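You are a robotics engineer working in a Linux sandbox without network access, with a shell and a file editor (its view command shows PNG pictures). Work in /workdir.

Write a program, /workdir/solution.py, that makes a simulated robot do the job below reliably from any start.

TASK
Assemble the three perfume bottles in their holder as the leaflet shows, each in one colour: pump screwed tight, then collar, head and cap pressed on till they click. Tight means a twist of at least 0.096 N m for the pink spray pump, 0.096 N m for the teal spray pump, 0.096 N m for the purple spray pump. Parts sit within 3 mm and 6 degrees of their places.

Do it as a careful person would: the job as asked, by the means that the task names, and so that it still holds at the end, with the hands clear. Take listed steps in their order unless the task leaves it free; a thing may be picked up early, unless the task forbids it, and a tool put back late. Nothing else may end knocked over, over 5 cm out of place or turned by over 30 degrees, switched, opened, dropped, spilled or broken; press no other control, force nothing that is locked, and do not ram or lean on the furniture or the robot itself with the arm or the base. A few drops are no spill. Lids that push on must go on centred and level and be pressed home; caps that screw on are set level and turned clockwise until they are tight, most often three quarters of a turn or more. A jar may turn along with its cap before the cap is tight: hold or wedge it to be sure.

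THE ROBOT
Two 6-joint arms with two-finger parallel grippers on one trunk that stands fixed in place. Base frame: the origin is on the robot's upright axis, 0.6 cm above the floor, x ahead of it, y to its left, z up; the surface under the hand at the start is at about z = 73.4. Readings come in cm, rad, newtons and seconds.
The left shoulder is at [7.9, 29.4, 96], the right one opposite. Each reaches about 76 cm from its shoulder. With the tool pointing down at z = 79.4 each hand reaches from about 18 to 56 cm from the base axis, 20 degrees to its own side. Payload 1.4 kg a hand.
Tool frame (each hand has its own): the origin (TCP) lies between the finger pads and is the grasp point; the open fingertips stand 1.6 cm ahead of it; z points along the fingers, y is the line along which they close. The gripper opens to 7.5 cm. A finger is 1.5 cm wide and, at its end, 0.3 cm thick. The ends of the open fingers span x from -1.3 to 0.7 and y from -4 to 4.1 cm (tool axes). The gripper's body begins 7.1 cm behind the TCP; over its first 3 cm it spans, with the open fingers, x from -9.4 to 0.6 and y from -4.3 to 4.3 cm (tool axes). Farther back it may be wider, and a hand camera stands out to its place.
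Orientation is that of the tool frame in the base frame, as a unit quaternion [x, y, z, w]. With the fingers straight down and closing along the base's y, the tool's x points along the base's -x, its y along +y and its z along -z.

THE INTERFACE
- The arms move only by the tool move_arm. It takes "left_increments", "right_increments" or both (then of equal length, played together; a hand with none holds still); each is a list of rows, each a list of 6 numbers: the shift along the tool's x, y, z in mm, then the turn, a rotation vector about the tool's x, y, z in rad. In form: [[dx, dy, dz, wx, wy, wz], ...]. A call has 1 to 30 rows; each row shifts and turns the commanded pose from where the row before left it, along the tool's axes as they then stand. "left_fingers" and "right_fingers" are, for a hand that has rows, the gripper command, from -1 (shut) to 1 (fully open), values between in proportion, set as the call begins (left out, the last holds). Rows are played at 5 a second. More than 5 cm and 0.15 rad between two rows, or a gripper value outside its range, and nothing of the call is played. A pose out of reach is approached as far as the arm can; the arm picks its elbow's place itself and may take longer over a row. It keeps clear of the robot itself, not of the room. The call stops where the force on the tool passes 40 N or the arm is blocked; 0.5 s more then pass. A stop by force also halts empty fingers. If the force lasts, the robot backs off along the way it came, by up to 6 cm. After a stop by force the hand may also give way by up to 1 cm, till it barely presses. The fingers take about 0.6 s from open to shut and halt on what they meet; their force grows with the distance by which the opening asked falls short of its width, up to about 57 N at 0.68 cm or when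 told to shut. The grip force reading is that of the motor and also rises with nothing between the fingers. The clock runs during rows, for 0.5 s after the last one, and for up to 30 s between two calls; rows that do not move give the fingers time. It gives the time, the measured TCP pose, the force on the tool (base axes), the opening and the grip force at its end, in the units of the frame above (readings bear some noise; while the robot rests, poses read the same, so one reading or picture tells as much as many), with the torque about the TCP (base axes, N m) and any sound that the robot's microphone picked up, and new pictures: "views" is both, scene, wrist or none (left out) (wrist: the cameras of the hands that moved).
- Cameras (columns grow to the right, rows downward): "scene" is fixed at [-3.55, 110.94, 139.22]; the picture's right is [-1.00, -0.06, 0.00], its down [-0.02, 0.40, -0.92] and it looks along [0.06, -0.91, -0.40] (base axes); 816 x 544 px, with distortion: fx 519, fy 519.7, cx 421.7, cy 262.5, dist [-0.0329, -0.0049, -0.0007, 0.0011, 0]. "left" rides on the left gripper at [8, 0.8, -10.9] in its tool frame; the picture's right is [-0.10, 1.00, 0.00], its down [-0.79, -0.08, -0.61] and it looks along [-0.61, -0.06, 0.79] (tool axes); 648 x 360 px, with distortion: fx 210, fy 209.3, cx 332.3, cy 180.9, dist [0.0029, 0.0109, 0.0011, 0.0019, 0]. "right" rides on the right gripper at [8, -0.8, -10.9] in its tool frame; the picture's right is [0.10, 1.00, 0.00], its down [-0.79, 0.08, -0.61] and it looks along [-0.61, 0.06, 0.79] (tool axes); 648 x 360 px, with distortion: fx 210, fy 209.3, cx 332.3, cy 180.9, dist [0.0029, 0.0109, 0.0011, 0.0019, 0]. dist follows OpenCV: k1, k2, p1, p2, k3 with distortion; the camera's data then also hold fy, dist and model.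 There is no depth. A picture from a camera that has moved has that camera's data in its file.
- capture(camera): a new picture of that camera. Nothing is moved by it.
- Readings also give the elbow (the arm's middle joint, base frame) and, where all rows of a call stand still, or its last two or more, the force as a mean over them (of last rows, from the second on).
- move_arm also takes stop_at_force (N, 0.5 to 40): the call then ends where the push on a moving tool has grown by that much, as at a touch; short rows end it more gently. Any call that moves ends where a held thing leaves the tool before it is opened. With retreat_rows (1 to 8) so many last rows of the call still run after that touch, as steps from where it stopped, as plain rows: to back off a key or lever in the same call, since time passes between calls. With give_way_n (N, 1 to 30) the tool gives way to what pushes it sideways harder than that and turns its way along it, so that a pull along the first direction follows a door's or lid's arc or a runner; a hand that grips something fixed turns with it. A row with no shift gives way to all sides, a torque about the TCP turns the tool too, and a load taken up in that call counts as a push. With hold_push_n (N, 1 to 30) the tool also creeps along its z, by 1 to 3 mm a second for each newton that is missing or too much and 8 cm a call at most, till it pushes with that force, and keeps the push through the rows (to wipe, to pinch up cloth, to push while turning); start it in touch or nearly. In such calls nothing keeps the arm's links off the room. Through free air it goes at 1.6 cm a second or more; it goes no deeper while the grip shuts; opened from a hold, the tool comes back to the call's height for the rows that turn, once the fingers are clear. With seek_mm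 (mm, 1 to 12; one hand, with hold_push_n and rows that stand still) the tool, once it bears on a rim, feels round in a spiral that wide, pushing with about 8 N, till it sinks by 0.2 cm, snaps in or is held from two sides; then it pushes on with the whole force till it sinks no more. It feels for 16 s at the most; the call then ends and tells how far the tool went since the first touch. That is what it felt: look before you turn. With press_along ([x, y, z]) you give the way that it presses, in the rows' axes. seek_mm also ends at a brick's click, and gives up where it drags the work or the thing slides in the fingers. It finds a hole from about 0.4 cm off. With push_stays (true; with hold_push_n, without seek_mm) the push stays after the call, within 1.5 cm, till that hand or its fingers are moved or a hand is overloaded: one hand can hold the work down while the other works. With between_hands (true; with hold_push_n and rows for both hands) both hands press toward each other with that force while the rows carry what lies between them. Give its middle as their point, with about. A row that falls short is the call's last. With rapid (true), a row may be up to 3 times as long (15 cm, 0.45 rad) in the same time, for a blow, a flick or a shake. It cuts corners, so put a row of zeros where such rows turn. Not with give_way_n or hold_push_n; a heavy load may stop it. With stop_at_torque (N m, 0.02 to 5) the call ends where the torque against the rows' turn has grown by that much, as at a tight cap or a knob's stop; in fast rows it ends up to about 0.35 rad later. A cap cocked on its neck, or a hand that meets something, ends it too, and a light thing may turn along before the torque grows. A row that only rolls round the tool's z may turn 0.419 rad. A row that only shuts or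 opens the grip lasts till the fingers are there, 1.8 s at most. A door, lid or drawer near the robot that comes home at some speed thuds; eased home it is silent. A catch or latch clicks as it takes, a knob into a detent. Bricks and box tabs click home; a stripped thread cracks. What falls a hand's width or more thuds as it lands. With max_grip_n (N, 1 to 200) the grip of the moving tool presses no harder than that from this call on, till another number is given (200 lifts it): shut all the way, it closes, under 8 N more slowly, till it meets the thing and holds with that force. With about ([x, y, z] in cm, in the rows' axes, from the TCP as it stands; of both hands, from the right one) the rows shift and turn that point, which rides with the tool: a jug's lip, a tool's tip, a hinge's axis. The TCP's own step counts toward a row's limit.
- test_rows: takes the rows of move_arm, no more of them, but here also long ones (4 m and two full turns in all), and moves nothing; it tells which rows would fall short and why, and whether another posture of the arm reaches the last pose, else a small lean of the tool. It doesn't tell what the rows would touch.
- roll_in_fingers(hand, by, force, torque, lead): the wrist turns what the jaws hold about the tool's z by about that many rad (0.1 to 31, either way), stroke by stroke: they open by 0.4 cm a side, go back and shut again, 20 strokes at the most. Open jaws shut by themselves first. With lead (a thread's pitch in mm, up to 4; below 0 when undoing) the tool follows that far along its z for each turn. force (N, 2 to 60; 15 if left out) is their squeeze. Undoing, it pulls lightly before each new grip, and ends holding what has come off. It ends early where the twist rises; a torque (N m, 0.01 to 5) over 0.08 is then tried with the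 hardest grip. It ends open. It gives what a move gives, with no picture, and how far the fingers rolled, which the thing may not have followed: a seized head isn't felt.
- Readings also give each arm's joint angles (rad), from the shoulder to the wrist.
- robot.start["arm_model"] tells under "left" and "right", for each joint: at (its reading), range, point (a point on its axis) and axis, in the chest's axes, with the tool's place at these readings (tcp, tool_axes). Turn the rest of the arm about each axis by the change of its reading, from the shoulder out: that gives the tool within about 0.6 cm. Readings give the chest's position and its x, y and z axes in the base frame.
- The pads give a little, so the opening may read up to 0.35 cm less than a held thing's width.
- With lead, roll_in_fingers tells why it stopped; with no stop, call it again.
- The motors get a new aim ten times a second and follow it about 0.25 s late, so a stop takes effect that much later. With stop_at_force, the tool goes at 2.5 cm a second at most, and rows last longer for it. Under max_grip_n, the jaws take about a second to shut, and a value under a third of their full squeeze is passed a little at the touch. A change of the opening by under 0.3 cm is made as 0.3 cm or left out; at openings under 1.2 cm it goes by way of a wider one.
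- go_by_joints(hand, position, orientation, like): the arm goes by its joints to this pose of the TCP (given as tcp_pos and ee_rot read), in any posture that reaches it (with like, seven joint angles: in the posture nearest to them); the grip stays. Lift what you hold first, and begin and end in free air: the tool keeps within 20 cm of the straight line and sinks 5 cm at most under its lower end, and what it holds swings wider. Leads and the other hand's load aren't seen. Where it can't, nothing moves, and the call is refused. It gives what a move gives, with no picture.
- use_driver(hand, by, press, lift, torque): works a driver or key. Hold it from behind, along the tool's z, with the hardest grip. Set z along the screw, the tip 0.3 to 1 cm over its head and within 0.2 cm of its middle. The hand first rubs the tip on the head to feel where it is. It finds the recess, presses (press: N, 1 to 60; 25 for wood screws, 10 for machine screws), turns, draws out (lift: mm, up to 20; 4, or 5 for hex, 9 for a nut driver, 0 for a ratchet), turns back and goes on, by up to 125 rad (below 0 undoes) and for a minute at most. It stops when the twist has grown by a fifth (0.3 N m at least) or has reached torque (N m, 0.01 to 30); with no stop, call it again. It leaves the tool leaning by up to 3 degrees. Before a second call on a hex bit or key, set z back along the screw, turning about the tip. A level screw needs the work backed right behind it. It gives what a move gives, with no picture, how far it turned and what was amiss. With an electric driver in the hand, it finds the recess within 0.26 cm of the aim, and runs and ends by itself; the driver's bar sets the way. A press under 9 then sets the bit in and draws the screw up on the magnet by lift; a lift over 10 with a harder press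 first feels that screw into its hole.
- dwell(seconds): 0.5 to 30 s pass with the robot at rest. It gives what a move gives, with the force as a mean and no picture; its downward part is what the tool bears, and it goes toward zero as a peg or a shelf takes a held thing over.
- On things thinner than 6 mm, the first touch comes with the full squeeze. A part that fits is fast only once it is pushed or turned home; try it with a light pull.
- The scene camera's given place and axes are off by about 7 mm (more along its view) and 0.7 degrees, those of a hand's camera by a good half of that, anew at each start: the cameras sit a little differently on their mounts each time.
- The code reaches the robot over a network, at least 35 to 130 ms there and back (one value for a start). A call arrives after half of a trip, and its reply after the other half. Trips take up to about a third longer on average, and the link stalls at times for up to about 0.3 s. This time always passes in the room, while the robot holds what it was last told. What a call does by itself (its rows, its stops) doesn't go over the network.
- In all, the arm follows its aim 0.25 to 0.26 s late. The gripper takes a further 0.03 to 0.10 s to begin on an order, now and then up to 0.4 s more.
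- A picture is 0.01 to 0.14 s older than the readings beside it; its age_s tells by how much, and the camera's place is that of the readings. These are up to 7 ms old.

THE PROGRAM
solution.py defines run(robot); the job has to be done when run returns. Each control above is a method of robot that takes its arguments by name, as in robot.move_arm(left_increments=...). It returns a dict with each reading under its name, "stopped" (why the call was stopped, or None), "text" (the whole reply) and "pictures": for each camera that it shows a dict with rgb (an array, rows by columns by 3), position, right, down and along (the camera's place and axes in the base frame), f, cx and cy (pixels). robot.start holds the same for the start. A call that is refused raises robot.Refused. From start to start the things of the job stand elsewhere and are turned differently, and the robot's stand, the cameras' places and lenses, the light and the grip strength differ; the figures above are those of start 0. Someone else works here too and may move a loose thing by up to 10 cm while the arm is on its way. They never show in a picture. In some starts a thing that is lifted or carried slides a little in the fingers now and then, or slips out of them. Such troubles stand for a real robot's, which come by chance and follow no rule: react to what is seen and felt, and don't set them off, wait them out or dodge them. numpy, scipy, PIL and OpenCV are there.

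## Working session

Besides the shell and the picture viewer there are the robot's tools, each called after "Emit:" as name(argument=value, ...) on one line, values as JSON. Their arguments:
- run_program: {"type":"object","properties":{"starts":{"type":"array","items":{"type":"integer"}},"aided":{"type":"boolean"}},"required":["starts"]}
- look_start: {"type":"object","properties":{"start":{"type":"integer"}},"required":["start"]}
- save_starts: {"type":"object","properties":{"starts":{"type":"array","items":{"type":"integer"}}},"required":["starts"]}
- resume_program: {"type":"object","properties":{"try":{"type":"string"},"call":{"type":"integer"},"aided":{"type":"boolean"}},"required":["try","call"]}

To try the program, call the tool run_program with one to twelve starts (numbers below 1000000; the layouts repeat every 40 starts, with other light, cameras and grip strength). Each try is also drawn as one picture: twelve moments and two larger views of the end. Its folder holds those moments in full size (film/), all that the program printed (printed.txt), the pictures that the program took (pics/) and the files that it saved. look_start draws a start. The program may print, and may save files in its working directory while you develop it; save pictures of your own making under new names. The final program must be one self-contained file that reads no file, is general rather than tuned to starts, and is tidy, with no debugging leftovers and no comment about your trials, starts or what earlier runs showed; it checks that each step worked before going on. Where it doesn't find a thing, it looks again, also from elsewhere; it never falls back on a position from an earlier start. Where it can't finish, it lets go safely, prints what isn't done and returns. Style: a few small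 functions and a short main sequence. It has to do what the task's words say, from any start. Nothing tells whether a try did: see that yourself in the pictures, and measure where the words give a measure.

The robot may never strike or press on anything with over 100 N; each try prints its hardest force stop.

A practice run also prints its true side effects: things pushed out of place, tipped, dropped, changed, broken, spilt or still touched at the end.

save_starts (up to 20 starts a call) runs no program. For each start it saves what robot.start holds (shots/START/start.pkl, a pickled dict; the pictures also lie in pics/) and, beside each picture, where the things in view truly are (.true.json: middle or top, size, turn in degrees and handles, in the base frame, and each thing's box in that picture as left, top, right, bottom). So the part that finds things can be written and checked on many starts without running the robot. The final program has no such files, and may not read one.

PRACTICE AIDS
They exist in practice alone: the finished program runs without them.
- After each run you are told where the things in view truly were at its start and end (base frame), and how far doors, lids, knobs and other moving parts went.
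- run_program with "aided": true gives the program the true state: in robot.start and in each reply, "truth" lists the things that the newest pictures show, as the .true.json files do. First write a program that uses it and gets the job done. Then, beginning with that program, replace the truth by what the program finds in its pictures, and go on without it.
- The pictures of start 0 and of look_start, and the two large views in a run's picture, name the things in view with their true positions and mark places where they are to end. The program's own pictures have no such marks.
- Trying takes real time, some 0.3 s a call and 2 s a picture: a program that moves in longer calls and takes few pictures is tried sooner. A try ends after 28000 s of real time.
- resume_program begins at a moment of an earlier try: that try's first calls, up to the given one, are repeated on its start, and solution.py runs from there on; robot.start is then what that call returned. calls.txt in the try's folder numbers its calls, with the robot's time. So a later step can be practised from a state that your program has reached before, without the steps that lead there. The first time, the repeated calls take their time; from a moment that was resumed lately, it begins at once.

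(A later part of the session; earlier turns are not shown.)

```bash
cd /workdir && ls && wc -l src/*.py && cat src/a_geom.py src/b_things.py
```

```text
__pycache__
build.sh
pics
runs
shots
solution.py
src
start0
tmp
  148 src/a_geom.py
  127 src/b_things.py
  282 src/c_vision.py
  141 src/d_world.py
   75 src/dev_log.py
  201 src/e_arm.py
  232 src/f_find.py
  230 src/g_plan.py
  299 src/h_handle.py
  134 src/i_job.py
 1869 total
"""Assemble three perfume bottles in their holder: bottle, pump, collar, head and cap.

Lengths are in cm. The world frame is the base frame shifted so that the table top is z = 0.
A Kalman filter fits the outlines of all things to the hand cameras' pictures and, with them,
the errors of both arms. Grasps and paths are planned against that model of the room.
"""
import collections
import copy
import itertools

import cv2
import numpy as np
from scipy.spatial.transform import Rotation

# ---------------------------------------------------------------- geometry

X, Y, Z = np.eye(3)
DOWN = np.diag([-1.0, 1.0, -1.0])
norm = np.linalg.norm
inv = np.linalg.inv


def rot(vector):
    return Rotation.from_rotvec(vector).as_matrix()


def rotvec(matrix):
    return Rotation.from_matrix(matrix).as_rotvec()


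def pose(position=(0, 0, 0), axes=np.eye(3)):
    result = np.zeros(np.broadcast_shapes(np.shape(position)[:-1], axes.shape[:-2]) + (4, 4))
    result[..., :3, :3], result[..., :3, 3], result[..., 3, 3] = axes, position, 1
    return result


def apply(frame, points):
    offset = frame[:3, 3] if frame.ndim == 2 else frame[:, None, :3, 3]
    return points @ np.swapaxes(frame[..., :3, :3], -1, -2) + offset


def local(frame, points):
    return (points - frame[:3, 3]) @ frame[:3, :3]


def shifted(frames, shift):
    return pose(shift) @ frames


def nudge(frame, twist):
    """Shift a frame and turn it about its own origin, both in the outer axes."""
    return pose(frame[:3, 3] + twist[:3], rot(twist[3:]) @ frame[:3, :3])


def gap(start, end):
    """The twist that nudges start to end."""
    return np.r_[end[:3, 3] - start[:3, 3], rotvec(end[:3, :3] @ start[:3, :3].T)]


def lever(offset):
    """Matrix that carries a twist over to a point at the given offset."""
    result = np.eye(6)
    result[:3, 3:] = np.cross(np.eye(3), offset).T
    return result


def unit(vectors):
    return vectors / (norm(vectors, axis=-1, keepdims=True) + 1e-12)


def heading(vector):
    return np.arctan2(vector[1], vector[0])


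def spins(count):
    """Poses that are evenly turned about z."""
    return pose(axes=rot(np.outer(np.arange(count) * 2 * np.pi / count, Z)))


def tool_axes(yaw, tilt=0.0):
    """Tool axes with level jaws: fingers down, leaned forward by tilt, then turned by yaw."""
    return rot(np.multiply.outer(yaw, Z)) @ rot(np.multiply.outer(tilt, -Y)) @ DOWN


def as_balls(points):
    """Points as balls without size."""
    return np.concatenate([points, 0 * points[..., :1]], -1)


def box_distance(points, half):
    excess = np.abs(points) - half
    return norm(np.maximum(excess, 0), axis=-1) + np.minimum(excess.max(-1), 0)


# ---------------------------------------------------------------- kinematics

SHOULDERS = {"left": np.array([6.0, 30.0, 96.0]), "right": np.array([6.0, -30.0, 96.0])}
LINKS = np.array([[0, 0, 0], [2.0, 0, 0], [0, 0, 26.4], [24.5, 0, 6.0], [7.4, 0, 0], [0, 0, 0]])
JOINT_AXES = np.array([Z, Y, Y, Y, Z, X])
TOOL = pose([16.63, 0, -4.4], rot(Y * np.pi / 2))
LOWEST = np.array([-2.5, -1.53, -1.25, -1.535, -1.535, -2.059])
HIGHEST = np.array([2.5, 2.05, 1.48, 1.535, 1.535, 2.059])


def link_frames(joints):
    """The frames of the six joints and of the tool, from the shoulder."""
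    frames = [np.eye(4)]
    for link, axis, angle in zip(LINKS, JOINT_AXES, np.transpose(joints)):
        frames.append(frames[-1] @ pose(link, rot(np.multiply.outer(angle, axis))))
    return np.array(frames[1:] + [frames[-1] @ TOOL])


def joint_twists(joints):
    """The tool's twist for a unit turn of each joint, as columns."""
    frames = link_frames(joints)
    axes = np.einsum("nij,nj->ni", frames[:6, :3, :3], JOINT_AXES)
    return np.c_[np.cross(axes, frames[6, :3, 3] - frames[:6, :3, 3]), axes].T


def weight_torques(joints):
    """Rough torques (N m) that the arm's own weight puts on its joints."""
    frames = link_frames(joints)
    centres = np.vstack([frames[2:5, :3, 3], apply(frames[6], np.array([-4.4, 0, -9.0]))])
    weights = np.outer([1.0, 0.8, 0.5, 0.7], -0.098 * Z)
    return np.array([np.cross(centres - frame[:3, 3], weights)[max(j - 1, 0) if j < 5 else 3:].sum(0)
                     @ frame[:3, :3] @ JOINT_AXES[j] for j, frame in enumerate(frames[:6])])


def solve_joints(tools):
    """Joint angles for tool poses given from the shoulder, and their room to the limits."""
    side, along = tools[..., :3, 0], tools[..., :3, 2]
    wrist = tools[..., :3, 3] - TOOL[0, 3] * along + TOOL[2, 3] * side
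    swing = np.arctan2(wrist[..., 1], wrist[..., 0])
    out = np.stack([np.cos(swing), np.sin(swing), 0 * swing], -1)
    across = np.cross(Z, out)
    pitch = np.arctan2(-along[..., 2], (along * out).sum(-1))
    veer = np.arcsin(np.clip((along * across).sum(-1), -1, 1))
    hinge = np.sin(pitch)[..., None] * out + np.cos(pitch)[..., None] * Z
    roll = np.arctan2((tools[..., :3, 1] * hinge).sum(-1), -(side * hinge).sum(-1))
    reach = (wrist * out).sum(-1) - LINKS[1, 0] - LINKS[4, 0] * np.cos(pitch)
    rise = wrist[..., 2] + LINKS[4, 0] * np.sin(pitch)
    upper, fore = norm(LINKS[2]), norm(LINKS[3])
    bend = np.arccos(np.clip((reach ** 2 + rise ** 2 - upper ** 2 - fore ** 2) / (2 * upper * fore), -1, 1))
    shoulder = np.arctan2(reach, rise) - np.arctan2(fore * np.sin(bend), upper + fore * np.cos(bend))
    elbow = bend - np.arctan2(LINKS[3, 0], LINKS[3, 2])
    joints = np.stack([swing, shoulder, elbow, pitch - shoulder - elbow, veer, roll], -1)
    return joints, np.minimum(joints - LOWEST, HIGHEST - joints).min(-1)


# ---------------------------------------------------------------- things

COLOURS = ("pink", "teal", "purple")  # from left to right, as on the leaflet
KINDS = ("bottle", "pump", "collar", "head", "cap")  # in the leaflet's order
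POCKET_HALF, POCKET_STEP, POCKET_FLOOR, HOLDER_TOP = np.array([1.82, 2.21]), 8.5, 0.58, 2.12
# Heights above the bottle's foot at which a part rests loosely, and at which it is home.
SEATS = {"pump": (5.78, 5.24), "collar": (5.33, 5.2), "head": (7.5, 7.0), "cap": (5.63, 5.55)}
CORNERS = np.array([[1, 1], [-1, 1], [-1, -1], [1, -1]])


class Prism:
    """An upright prism on a rounded rectangle; given one half width only, a cylinder."""

    def __init__(self, bottom, top, half_x, half_y=None, radius=None, bevel=0.05):
        self.bottom, self.top, self.radius = bottom, top, radius or half_x
        self.half = np.array([half_x, half_y or half_x])
        angles = (np.arange(32) + 0.5) * np.pi / 16
        circle = np.c_[np.cos(angles), np.sin(angles)]
        rings = [(bottom, 0), (top - bevel, 0), (top - 0.3 * bevel, 0.3 * bevel), (top, 0.9 * bevel)]
        self.corners = np.vstack([np.c_[np.sign(circle) * (self.half - self.radius) + circle * (self.radius - inset),
                                        np.full(32, height)] for height, inset in rings])

    def distance(self, points):
        aside = box_distance(points[..., :2], self.half - self.radius) - self.radius
        above = np.maximum(self.bottom - points[..., 2], points[..., 2] - self.top)
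        return np.hypot(np.maximum(aside, 0), np.maximum(above, 0)) + np.minimum(np.maximum(aside, above), 0)


SHAPES = {
    "bottle": [Prism(0, 5.2, 2.08, 1.68, 0.28, 0.22), Prism(5.2, 6.2, 0.76)],
    "pump": [Prism(0, 1.5, 1.03)],
    "collar": [Prism(0, 0.35, 1.65), Prism(0, 1.65, 1.4, bevel=0.1)],
    "head": [Prism(0, 1.3, 0.68)],
    "cap": [Prism(0, 3.6, 1.64, bevel=0.1)],
    "holder": [Prism(0, HOLDER_TOP, 3.5, 12.5, 0.05)],
    "block": [Prism(0, 5.1, 8.5, 1.6, 0.2, 0.1)],
    "leaflet": [Prism(0, 30.0, 8.5, 21.0, 0.1)],
}
PUMP_RODS = [Prism(-4.27, -1.45, 0.15), Prism(-1.0, 0, 0.36), Prism(1.55, 2.45, 0.2)]  # tube, body, stem
POCKET = Prism(POCKET_FLOOR, 20, *POCKET_HALF, 0.05)
HOLDER_RIMS = [np.c_[CORNERS * half + [0, offset], np.full(4, HOLDER_TOP)] for half, offset in
               [(SHAPES["holder"][0].half, 0)] + [(POCKET_HALF, k * POCKET_STEP) for k in (-1, 0, 1)]]


class Thing:
    """A part or a fixture. While an arm holds it, its place is kept in that hand's frame."""

    def __init__(self, kind, colour, place=np.eye(4)):
        self.kind, self.colour, self.place = kind, colour, place
        self.prisms = SHAPES[kind]
        self.rods = PUMP_RODS if kind == "pump" else []
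        self.arm = None
        self.handled = False
        self.tumbled = False  # whether its outline leaves open which end is which
        self.turned = 0  # how far it has been screwed on
        self.presses = 0
        self.misses = 0  # pictures in a row that didn't show it where it should be

    def __str__(self):
        return f"{self.colour} {self.kind}"

    def at(self, place):
        twin = copy.copy(self)
        twin.place, twin.arm, twin.misses = place, None, 0
        return twin

    @property
    def frame(self):
        return self.arm.hand @ self.place if self.arm else self.place

    @property
    def middle(self):
        return apply(self.frame, Z * self.prisms[-1].top / 2)

    @property
    def skin(self):
        """A few points of the surface, in the thing's own frame."""
        return np.vstack([prism.corners[1::5] for prism in self.prisms] + [rod.corners[::24] for rod in self.rods])

    def distance(self, points):
        points = local(self.frame, points)
        distance = np.min([prism.distance(points) for prism in self.prisms + self.rods], axis=0)
        for offset in (-POCKET_STEP, 0, POCKET_STEP) if self.kind == "holder" else ():
            distance = np.maximum(distance, -POCKET.distance(points - offset * Y))
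        return distance

    def rests(self):
        """The poses in which the part can rest on the table, the usual one first."""
        turns = {"bottle": [0 * X, X, Y, 2 * X], "pump": [Y], "collar": [0 * Y, 1.12 * Y, 2 * Y]}.get(self.kind, [0 * Y, Y, 2 * Y])
        corners = np.vstack([prism.corners for prism in self.prisms])
        return [pose(-(corners @ axes[2]).min() * Z, axes) for axes in rot(np.array(turns) * np.pi / 2)]

    def join(self, part):
        """Make a part that is home a piece of this bottle's shape."""
        lift = SEATS[part.kind][1]
        self.prisms = self.prisms[:{"head": 3, "cap": 2}.get(part.kind, 1)]
        self.prisms += [Prism(prism.bottom + lift, prism.top + lift, prism.radius) for prism in part.prisms]
        self.rods = [Prism(rod.bottom + SEATS["pump"][1], rod.top + SEATS["pump"][1], rod.radius) for rod in PUMP_RODS[2:]]


# ---------------------------------------------------------------- the hand's shape

FULL_OPENING = 7.5
PAD = np.array([0, 0, 0.9])  # the middle of the fingertip pads, in the hand's frame
OPEN_TIP = np.array([0.6, 3.88, 1.42])  # the corner of an open finger that its camera sees topmost
# Sections of a finger: z, least x, greatest x and thickness.
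FINGER = np.array([[1.63, -0.6, 0.55, 0.25], [0.2, -1.6, 0.7, 0.45], [-1.8, -2.9, 0.7, 0.9],
                   [-3.9, -4.4, 0.7, 1.7], [-5.4, -9.4, 0.7, 2.35], [-7.0, -9.4, 0.7, 2.35]])
# Balls round the gripper's body, the camera's rod and the camera: centre and radius.
BODY = np.array([[x, y, -8.5, 2.0] for x in (-1.2, -4.4, -7.6) for y in (-3.2, 0, 3.2)]
                + [[-4.4, 0, z, 3.3] for z in (-12, -15, -18)]
                + [[x, 0, -12, 1.3] for x in (1, 3.5, 6)] + [[8.8, 0, -12, 2.2]])


def finger_corners(opening, sections=FINGER):
    """Corners of both fingers, by finger, section and corner."""
    return np.array([[[[x, side * (opening / 2 + y), z] for x in (least, (least + most) / 2, most) for y in (0, thick)]
                      for z, least, most, thick in sections] for side in (-1, 1)])


def hand_balls(opening):
    """The hand as balls (centre and radius) in its own frame."""
    sections = np.vstack([FINGER, (FINGER[1:4] + FINGER[:3]) / 2])
    points = finger_corners(opening, sections).reshape(-1, 3)
    return np.vstack([np.c_[points, np.zeros(len(points))], BODY])
```

```bash
cd /workdir && cat src/c_vision.py src/d_world.py
```

```text
# ---------------------------------------------------------------- pictures

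GREY_PATCH = np.s_[305:345, 230:400]  # the gripper's body, which gives the white balance


def sample(image, pixels):
    pixels = pixels.astype(np.float32)
    flat = pixels[None] if pixels.ndim == 2 else pixels
    values = cv2.remap(image, flat[..., 0], flat[..., 1], cv2.INTER_LINEAR, borderMode=cv2.BORDER_REPLICATE)
    return (values[0] if pixels.ndim == 2 else values).astype(np.float32) / 255


def colour_masks(rgb):
    logs = np.log(cv2.GaussianBlur(rgb.astype(np.float32), (0, 0), 0.7) + 6)
    logs -= logs[GREY_PATCH].mean((0, 1))
    red, light, blue = logs[..., 0] - logs[..., 1], logs[..., 1], logs[..., 2] - logs[..., 1]
    neutral = np.hypot(red, blue) < 0.16
    masks = {"pink": (red > 0.36) & (blue > -0.04) & (blue < 0.75 * red),
             "purple": (blue > 0.2) & (red > 0.1) & (blue > 0.9 * red),
             "teal": (red < -0.17) & (blue > 0.6 * red - 0.1),
             "wooden": (blue < -0.15) & (red > 0.03) & (red < 0.1 - 1.1 * blue),
             "white": neutral & (light > 0.55),
             "black": neutral & (light < 0.4)}
    wood = masks["wooden"]
    masks["pale"] = wood
    if wood.sum() > 1000:  # the holder's wood is yellower and lighter than the table's
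        yellow = blue * np.median(red[wood]) / np.median(blue[wood]) - red
        masks["pale"] = wood * np.clip((yellow + 0.12 * (light - np.median(light[wood]))) / 0.16, 0, 1)
    masks = {name: (mask * 255).astype(np.uint8) for name, mask in masks.items()}
    masks["purple"] = cv2.dilate(masks["purple"], np.ones((3, 3))) * (blue > -0.05)  # its edge drowns in the wood's colour
    ridges = cv2.morphologyEx(logs.min(-1), cv2.MORPH_TOPHAT, np.ones((11, 11)))
    masks["streak"] = cv2.dilate(np.clip(ridges * 500 - 50, 0, 255).astype(np.uint8), np.ones((3, 3)))
    return masks


class Picture:
    """A hand camera's picture with the state in which the arm took it."""

    def __init__(self, data, arm):
        self.arm, self.posture, self.opening = arm, arm.posture, arm.opening
        self.rgb = np.ascontiguousarray(data["rgb"], np.uint8)
        self.size = np.array(self.rgb.shape[1::-1])
        self.focal = np.array([data["f"], data.get("fy", data["f"])])
        self.centre = np.array([data["cx"], data["cy"]])
        self.distortion = np.array(data.get("dist", np.zeros(5)))
        self.masks = colour_masks(self.rgb)
        self.free = self.beside_gripper()

    @property
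    def camera(self):
        return self.arm.true_hand(self.posture) @ self.arm.mount

    def project(self, points):
        """Pixels of points that are given in the camera's frame."""
        x, y = np.moveaxis(points[..., :2] / np.maximum(points[..., 2:], 0.1), -1, 0)
        k1, k2, p1, p2 = self.distortion[:4]
        square = np.minimum(x * x + y * y, 4)
        radial = 1 + k1 * square + k2 * square ** 2 + 2 * np.clip(p1 * y + p2 * x, -0.01, 0.01)
        return np.stack([x * radial + p2 * square, y * radial + p1 * square], -1) * self.focal + self.centre

    def ray(self, pixel):
        ray = np.r_[(pixel - self.centre) / self.focal, 1]
        return ray + np.r_[(pixel - self.project(ray)) / self.focal, 0]

    def point_at(self, pixel, height):
        camera = self.camera
        ray = camera[:3, :3] @ self.ray(pixel)
        return camera[:3, 3] + ray * (height - camera[2, 3]) / min(ray[2], -0.01)

    def beside_gripper(self):
        """Mask of what neither the picture's border nor the hand itself hides."""
        hidden = np.full(self.rgb.shape[:2], 255, np.uint8)
        hidden[1:-1, 1:-1] = 0
        solids = [finger[k:k + 2].reshape(-1, 3) for finger in finger_corners(self.opening) for k in range(5)]
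        solids.append(np.array(list(itertools.product((0.7, -4), (-5.5, 5.5), (-6.0, -13)))))
        for solid in solids:
            pixels = self.project(local(self.arm.mount, solid))
            cv2.fillConvexPoly(hidden, cv2.convexHull(np.round(pixels).astype(np.int32)), 255)
        return 255 - cv2.dilate(hidden, np.ones((7, 7)))


def fingertip_pixels(pictures):
    """The open fingertips, which stay sharp in the mean of pictures from different places."""
    mean = np.mean([picture.rgb[..., 0] for picture in pictures], axis=0, dtype=np.float32)
    tips = []
    for side in (-1, 1):
        guess = pictures[0].project(local(pictures[0].arm.mount, OPEN_TIP * [1, side, 1]))
        left, top = np.round(guess).astype(int) - 35
        window = cv2.resize(mean[top:top + 70, left:left + 70], None, fx=4, fy=4, interpolation=cv2.INTER_CUBIC)
        dark = np.percentile(window[-40:], 8)
        mask = window < dark + 0.4 * (np.percentile(window, 60) - dark)
        labels = cv2.connectedComponents(mask.astype(np.uint8))[1]
        rows, columns = np.nonzero(labels == np.bincount(labels[-1], labels[-1] > 0).argmax())
        corner = np.array([columns[rows < rows.min() + 8].mean(), rows.min()])
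        tips.append((corner + 0.5) / 4 - 0.5 + [left, top])
    return tips


# ---------------------------------------------------------------- outlines

class Outline:
    """Points on the outline that a thing should show in a picture."""

    def __init__(self, thing, picture, camera):
        self.thing, self.picture, self.camera = thing, picture, camera
        self.view = inv(camera) @ thing.frame
        self.range = norm(thing.middle - camera[:3, 3])
        solids = HOLDER_RIMS if thing.kind == "holder" else [prism.corners for prism in thing.prisms]
        solids = [apply(self.view, solid) for solid in solids]
        self.hulls, self.points, self.normals = [], np.zeros((0, 3)), np.zeros((0, 2))
        pixels = picture.project(np.vstack(solids))
        self.low, self.high = pixels.min(0) - 3, pixels.max(0) + 3
        if thing.kind in (*KINDS, "holder") and (self.high > 0).all() and (self.low < picture.size).all():
            self.trace(solids)
        self.whole = max(len(self.points), 1)

    def trace(self, solids):
        owners = []
        for index, solid in enumerate(solids):
            if self.thing.kind == "holder":
                solid = np.vstack([np.linspace(a, b, 12) for a, b in zip(solid, np.roll(solid, 1, 0))])
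                solid = solid[solid[:, 2] > 0.4 * norm(solid[:, :2], axis=1)]
            if len(solid) < 14 or solid[:, 2].min() < 1:
                continue
            flat = (solid[:, :2] / solid[:, 2:]).astype(np.float32)
            start = solid[cv2.convexHull(flat, returnPoints=False).ravel()]
            corners = self.picture.project(start)
            sides = np.roll(corners, -1, 0) - corners
            normals = unit(sides[:, ::-1] * [1, -1])
            ends = np.cumsum(norm(sides, axis=1))
            steps = np.arange(0.01, ends[-1] - 0.01, max(1.5, ends[-1] / 90))
            side = np.searchsorted(ends, steps)
            rest = ((ends[side] - steps) / norm(sides[side], axis=1))[:, None]
            is_pocket = self.thing.kind == "holder" and index > 0
            self.points = np.vstack([self.points, start[side] * rest + np.roll(start, -1, 0)[side] * (1 - rest)])
            self.normals = np.vstack([self.normals, normals[side] * (-1 if is_pocket else 1)])
            owners += [len(self.hulls)] * len(side)
            real = norm(sides, axis=1) > 1e-3
            self.hulls.append((normals[real], (normals * corners).sum(1)[real]))
        if self.thing.kind != "holder" and len(self.hulls) > 1:
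            outside = self.outside(self.pixels)
            outside[owners, np.arange(len(owners))] = np.inf
            self.keep(outside.min(0) > 1)

    @property
    def pixels(self):
        return self.picture.project(self.points)

    def outside(self, pixels):
        """How far pixels lie outside each of the thing's convex pieces."""
        return np.array([(pixels @ normals.T - offsets).max(1) for normals, offsets in self.hulls])

    def keep(self, chosen):
        self.points, self.normals = self.points[chosen], self.normals[chosen]

    def in_sight(self, points, others):
        """Which of the points no other thing hides or blends with."""
        if not len(points):
            return np.zeros(0, bool)
        pixels, eye = self.picture.project(points), self.camera[:3, 3]
        clear = sample(self.picture.free, pixels) > 0.9
        for other in others:
            if other.thing is self.thing or (other.low > pixels.max(0)).any() or (other.high < pixels.min(0)).any():
                continue
            if other.thing.kind not in KINDS:
                clear &= ~blocks_sight(other.thing, apply(self.camera, points), eye)
            elif other.hulls and (other.range < self.range or other.thing.colour == self.thing.colour
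                                  or self.thing.kind not in KINDS):
                clear &= other.outside(pixels).min(0) > 2
        return clear

    def contrast(self, reach):
        """The best share of the outline that has the thing's colour inside only, and the points' shifts."""
        mask, pixels = self.picture.masks[self.thing.colour], self.pixels
        steps = np.linspace(-reach, reach, 2 * int(min(reach, 12)) + 1)
        turns = np.linspace(-reach, reach, 7) / 2 if self.thing.kind == "holder" else [0]
        moves = np.stack(np.meshgrid(steps, steps, turns), -1).reshape(-1, 1, 3)
        spokes = (pixels - pixels.mean(0))[:, ::-1] * [1, -1]
        spokes /= norm(spokes, axis=1).max() + 1e-9
        some = slice(0, None, len(pixels) // 50 + 1)
        places, across = pixels[some] + moves[..., :2] + moves[..., 2:] * spokes[some], self.normals[some] * max(1.2, reach / 10)
        scores = (sample(mask, places - across) - sample(mask, places + across)).mean(1)
        best = np.argmax(scores - 0.1 * norm(moves[:, 0], axis=1) / (reach + 1))
        return scores[best], moves[best, :, :2] + moves[best, :, 2:] * spokes

    def edge_offsets(self, offsets, reach):
        """How far out the picture's edge lies from each point, and where there is one."""
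        pixels, rgb = self.pixels, self.picture.rgb

        def across(image, offsets, steps):
            return sample(image, pixels[:, None] + (offsets[:, None] + steps)[..., None] * self.normals[:, None])

        steps = np.arange(-reach, reach + 0.1, 0.5)
        if self.thing.kind == "holder":
            inner, outer = (np.log(across(rgb, offsets + d, steps)[..., 1] + 0.03) for d in (-0.7, 0.7))
            strength = (inner - outer) * across(self.picture.masks["wooden"], offsets - 2, steps) / 0.07
        else:
            mask = self.picture.masks[self.thing.colour]
            strength = sum(across(mask, offsets - d, steps) - across(mask, offsets + d, steps)
                           for d in (0.5, 1.5, 2.5)) / 2.2
        offsets = offsets + steps[(strength * (1 - 0.03 * np.abs(steps))).argmax(1)]
        for _ in range(2):
            profile = across(rgb, offsets, np.arange(-2, 2.1, 0.5)) ** 1.8
            inner, outer = profile[:, :2].mean(1), profile[:, -2:].mean(1)
            weights, shade = inner - outer, unit(inner + outer)
            if self.thing.kind in KINDS:
                weights = weights - 0.8 * shade * (weights * shade).sum(1, keepdims=True)
            share = np.einsum("nkc,nc->nk", profile - outer[:, None], weights)
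            share /= ((inner - outer) * weights).sum(1, keepdims=True) + 1e-9
            offsets = offsets + 0.5 * np.clip(share[:, 1:-1], -0.2, 1.2).sum(1) - 1.75
        return offsets, strength.max(1) > 1

    def rod_offsets(self, others, shift, reach):
        """Points on the middle line of a pump's white rods, their normals and offsets."""
        spots = np.array([[height, rod.radius] for rod in self.thing.rods
                          for height in np.arange(rod.bottom + 0.25, rod.top - 0.15, 0.15)])
        points = apply(self.view, np.outer(spots[:, 0], Z))
        pixels = self.picture.project(points)
        widths = np.maximum(spots[:, 1] * self.picture.focal[0] / np.maximum(points[:, 2], 1), 1)
        normals = unit((self.picture.project(points + 0.01 * self.view[:3, 2]) - pixels)[:, ::-1] * [1, -1])
        steps = (normals @ shift)[:, None] + np.arange(-reach, reach + 0.1, 0.125)

        def blue(offsets):
            places = pixels[:, None] + (steps + offsets[:, None])[..., None] * normals[:, None]
            return sample(self.picture.rgb, places).min(-1)

        rises = [blue(side * (widths - 0.8)) - blue(side * (widths + 0.8)) for side in (-1, 1)]
        best = np.arange(len(points)), cv2.blur(rises[0] + rises[1], (7, 1)).argmax(1)
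        found = np.minimum(*rises)[best] > 0.02 + 0.1 * blue(0 * widths)[best]
        found &= self.in_sight(points, others) & (self.outside(pixels).min(0) > 2)
        return points[found], normals[found], steps[best][found]

    def slopes(self, points, normals):
        """Change of the points' offsets with a twist of the thing, in world axes."""
        depth = points[:, 2:]
        push = np.c_[normals, -(normals * points[:, :2] / depth).sum(1)] * self.picture.focal[0] / depth
        axes = self.camera[:3, :3]
        return np.c_[push @ axes.T, np.cross(points - self.view[:3, 3], push) @ axes.T]


def blocks_sight(fixture, points, eye):
    """Which points lie behind a box-shaped fixture; the holder's pockets are open."""
    prism, points, eye = fixture.prisms[0], local(fixture.frame, points), local(fixture.frame, eye)
    rays = eye - points + 1e-9
    crossings = [(np.r_[side * (prism.half + 0.15), height] - points) / rays
                 for side, height in ((-1, prism.bottom - 1), (1, prism.top + 0.15))]
    enters, leaves = np.minimum(*crossings).max(1), np.maximum(*crossings).min(1)
    hidden = (enters < leaves) & (leaves > 0) & (enters < 1)
    if fixture.kind == "holder":
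        for pocket in np.outer((-1, 0, 1), [0, POCKET_STEP]):
            ends = points[:, :2], (points + leaves[:, None] * rays)[:, :2]
            hidden &= np.max([box_distance(end - pocket, POCKET_HALF) for end in ends], axis=0) > 0
    return hidden


class Match:
    """The edges found along an outline, as normal equations for the thing's twist."""

    def __init__(self, outline, others, search, reach):
        self.thing = outline.thing
        self.plain = len(outline.points) > 0.6 * outline.whole and outline.range < 40
        self.filled = sample(outline.picture.masks[self.thing.colour], outline.pixels - 2.5 * outline.normals).mean()
        shifts = outline.contrast(search)[1] if search > reach else 0 * outline.normals
        shift, expected = shifts[0], (outline.normals * shifts).sum(1)
        offsets, found = outline.edge_offsets(expected, reach)
        self.share = np.mean(found & (np.abs(offsets) < 1))
        self.found = found.mean() > (0.2 if self.thing.kind not in KINDS else 0.4) and found.sum() >= 8
        expected = expected[found]
        slopes, offsets = outline.slopes(outline.points[found], outline.normals[found]), offsets[found]
        slopes = np.c_[slopes, outline.normals[found], np.ones(len(offsets))]
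        if self.thing.rods:
            points, normals, more = outline.rod_offsets(others, shift, max(reach, min(search, 8)))
            slopes = np.vstack([slopes, np.c_[outline.slopes(points, normals), normals, np.zeros(len(more))]])
            offsets, expected = np.r_[offsets, more], np.r_[expected, normals @ shift]
        weights = 1 / (1 + ((offsets - expected) / (0.3 * reach)) ** 2) ** 2 / (0.25 * reach) ** 2
        # The last three unknowns let a whole outline shift and swell a little, and are eliminated.
        matrix = slopes.T @ (slopes * weights[:, None]) + np.diag([0] * 6 + [100, 100, 25])
        vector = slopes.T @ (weights * offsets)
        carry = matrix[:6, 6:] @ inv(matrix[6:, 6:])
        self.matrix, self.vector = matrix[:6, :6] - carry @ matrix[6:, :6], vector[:6] - carry @ vector[6:]


# ---------------------------------------------------------------- the model of the room

STANDING = np.array([1, 1, 0.01, 0.002, 0.002, 0.2])  # doubt about a thing that stands on the table
LYING = np.array([1, 1, 0.5, 0.15, 0.15, 0.15])
BEAM_MIDDLE, BEAM_HALF = np.array([2.0, 0, 12.3]), np.array([12.0, 41.0, 3.5])  # carries the shoulders


class World:
    """All things and both arms' errors, with one joint covariance."""

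    def __init__(self, robot):
        self.covariance = np.zeros((0, 0))
        self.slots = {}
        self.things = {}
        self.lost = {(colour, kind): Thing(kind, colour) for kind in KINDS for colour in COLOURS}
        self.overview = []  # pictures of the whole table
        self.arms = [Arm(robot, side, self) for side in SHOULDERS]

    def doubt(self, owner, deviations, anew=False):
        """Add to the uncertainty of an arm or a thing, or set it anew."""
        if owner not in self.slots:
            self.slots[owner] = len(self.covariance) + np.arange(len(deviations))
            self.covariance = np.pad(self.covariance, (0, len(deviations)))
        slot = self.slots[owner]
        if anew:
            self.fade(slot, 0)
        self.covariance[slot, slot] += np.square(deviations)

    def fade(self, slot, factor):
        self.covariance[slot] *= factor
        self.covariance[:, slot] *= factor

    def add(self, thing, deviations):
        self.things[thing.colour, thing.kind] = thing
        self.lost.pop((thing.colour, thing.kind), None)
        self.doubt(str(thing), deviations, anew=True)

    def lose(self, thing):
        self.lost[thing.colour, thing.kind] = self.things.pop((thing.colour, thing.kind)).at(thing.frame)

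    def fasten(self, part):
        self.things[part.colour, "bottle"].join(self.things.pop((part.colour, part.kind)))

    def correct(self, step):
        for arm in self.arms:
            arm.correct(step[self.slots[arm]])
        for thing in self.things.values():
            thing.place = nudge(thing.place, step[self.slots[str(thing)]])

    def state(self):
        """What is needed to undo later corrections."""
        return [(owner, vars(owner).copy()) for owner in (*self.arms, *self.things.values())], self.covariance.copy()

    def restore(self, state):
        owners, self.covariance = state
        for owner, values in owners:
            vars(owner).update(values)

    def constrain(self, thing, frame, deviations, support=None):
        """Correct the model by knowing how a thing rests on the table or on another thing."""
        slopes = self.thing_slopes(thing)
        if support:
            slopes -= lever(frame[:3, 3] - support.frame[:3, 3]) @ self.thing_slopes(support)
        spread = self.covariance @ slopes.T
        gain = spread @ inv(slopes @ spread + np.diag(np.square(deviations)))
        self.correct(gain @ gap(thing.frame, frame))
        self.covariance = self.covariance - gain @ spread.T

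    def hand_slopes(self, arm, posture, point):
        """Twist of a point that rides with the hand, by all unknowns."""
        slopes = np.zeros((6, len(self.covariance)))
        slopes[:, self.slots[arm]] = lever(point - arm.true_hand(posture)[:3, 3]) @ arm.error_slopes(posture)
        return slopes

    def thing_slopes(self, thing):
        slopes, axes = np.zeros((6, len(self.covariance))), np.eye(3)
        if thing.arm:
            slopes, axes = self.hand_slopes(thing.arm, thing.arm.posture, thing.frame[:3, 3]), thing.arm.hand[:3, :3]
        slopes[:, self.slots[str(thing)]] = np.kron(np.eye(2), axes)
        return slopes

    def hand_over(self, thing, arm):
        """From now on the thing rides with this arm's hand or, given None, rests where it is."""
        slot, before = self.slots[str(thing)], self.thing_slopes(thing)
        thing.place, thing.arm = inv(arm.hand) @ thing.frame if arm else thing.frame, arm
        after, change = self.thing_slopes(thing), np.eye(len(self.covariance))
        change[slot] += after[:, slot].T @ (before - after)
        self.covariance = change @ self.covariance @ change.T

    def outlines(self, picture):
        camera = picture.camera
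        return [Outline(thing, picture, camera) for thing in self.things.values()]

    def matches(self, picture, covariance, widest, reach):
        """Each visible thing's match, with the slopes of its twist against the camera."""
        outlines = self.outlines(picture)
        camera_slopes = self.hand_slopes(picture.arm, picture.posture, np.zeros(3))
        for outline in outlines:
            outline.keep(outline.in_sight(outline.points, outlines))
            if len(outline.points) >= 10:
                slopes = self.thing_slopes(outline.thing) - lever(outline.thing.frame[:3, 3]) @ camera_slopes
                moves = outline.slopes(outline.points, outline.normals)
                spread = np.sqrt(np.max((moves @ (slopes @ covariance @ slopes.T) * moves).sum(1)) + 1e-6)
                yield Match(outline, outlines, min(3 * spread, widest), reach), slopes

    def observe(self, picture):
        """Correct the model by a picture. Gives, for things in view, the share of outline that fits."""
        size = len(self.covariance)
        change, covariance, matches = np.zeros(size), self.covariance, []
        for widest, reach in ((24, 4), (12, 4), (0, 3), (0, 2), (0, 2)):
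            matches = list(self.matches(picture, covariance, widest, reach))
            matrix, vector = np.zeros((size, size)), np.zeros(size)
            for match, slopes in matches:
                if match.found and (reach > 2 or match.share > 0.3):
                    matrix += slopes.T @ match.matrix @ slopes
                    vector += slopes.T @ match.vector
            covariance = np.linalg.solve(np.eye(size) + self.covariance @ matrix, self.covariance)
            step = covariance @ (vector + matrix @ change) - change
            change += step
            self.correct(step)
        self.covariance = (covariance + covariance.T) / 2
        for match, _ in matches:
            match.thing.misses = 0 if match.filled > 0.25 else match.thing.misses + match.plain
        return {match.thing: match.share for match, _ in matches}

    def clearance(self, balls, skip=(), table=True):
        """Least distance of each set of balls (centre and radius) from the room and the things in it."""
        points, radii = balls[..., :3], balls[..., 3]
        room = (box_distance(points - BEAM_MIDDLE, BEAM_HALF) - radii).min(-1) - 0.8
        if table:
            room = np.minimum(room, (points[..., 2] - radii).min(-1))
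        for thing in self.things.values():
            if thing not in skip and not thing.arm:
                size = 20 if thing.kind == "holder" or thing.kind == "block" else 30 if thing.kind == "leaflet" else 8
                near = np.square(points - thing.middle).sum(-1) < np.square(size + radii)
                distances = np.full(radii.shape, np.inf)
                distances[near] = thing.distance(points[near]) - radii[near]
                room = np.minimum(room, distances.min(-1) - (0.7 if thing.kind == "leaflet" else 0))
        return room
```

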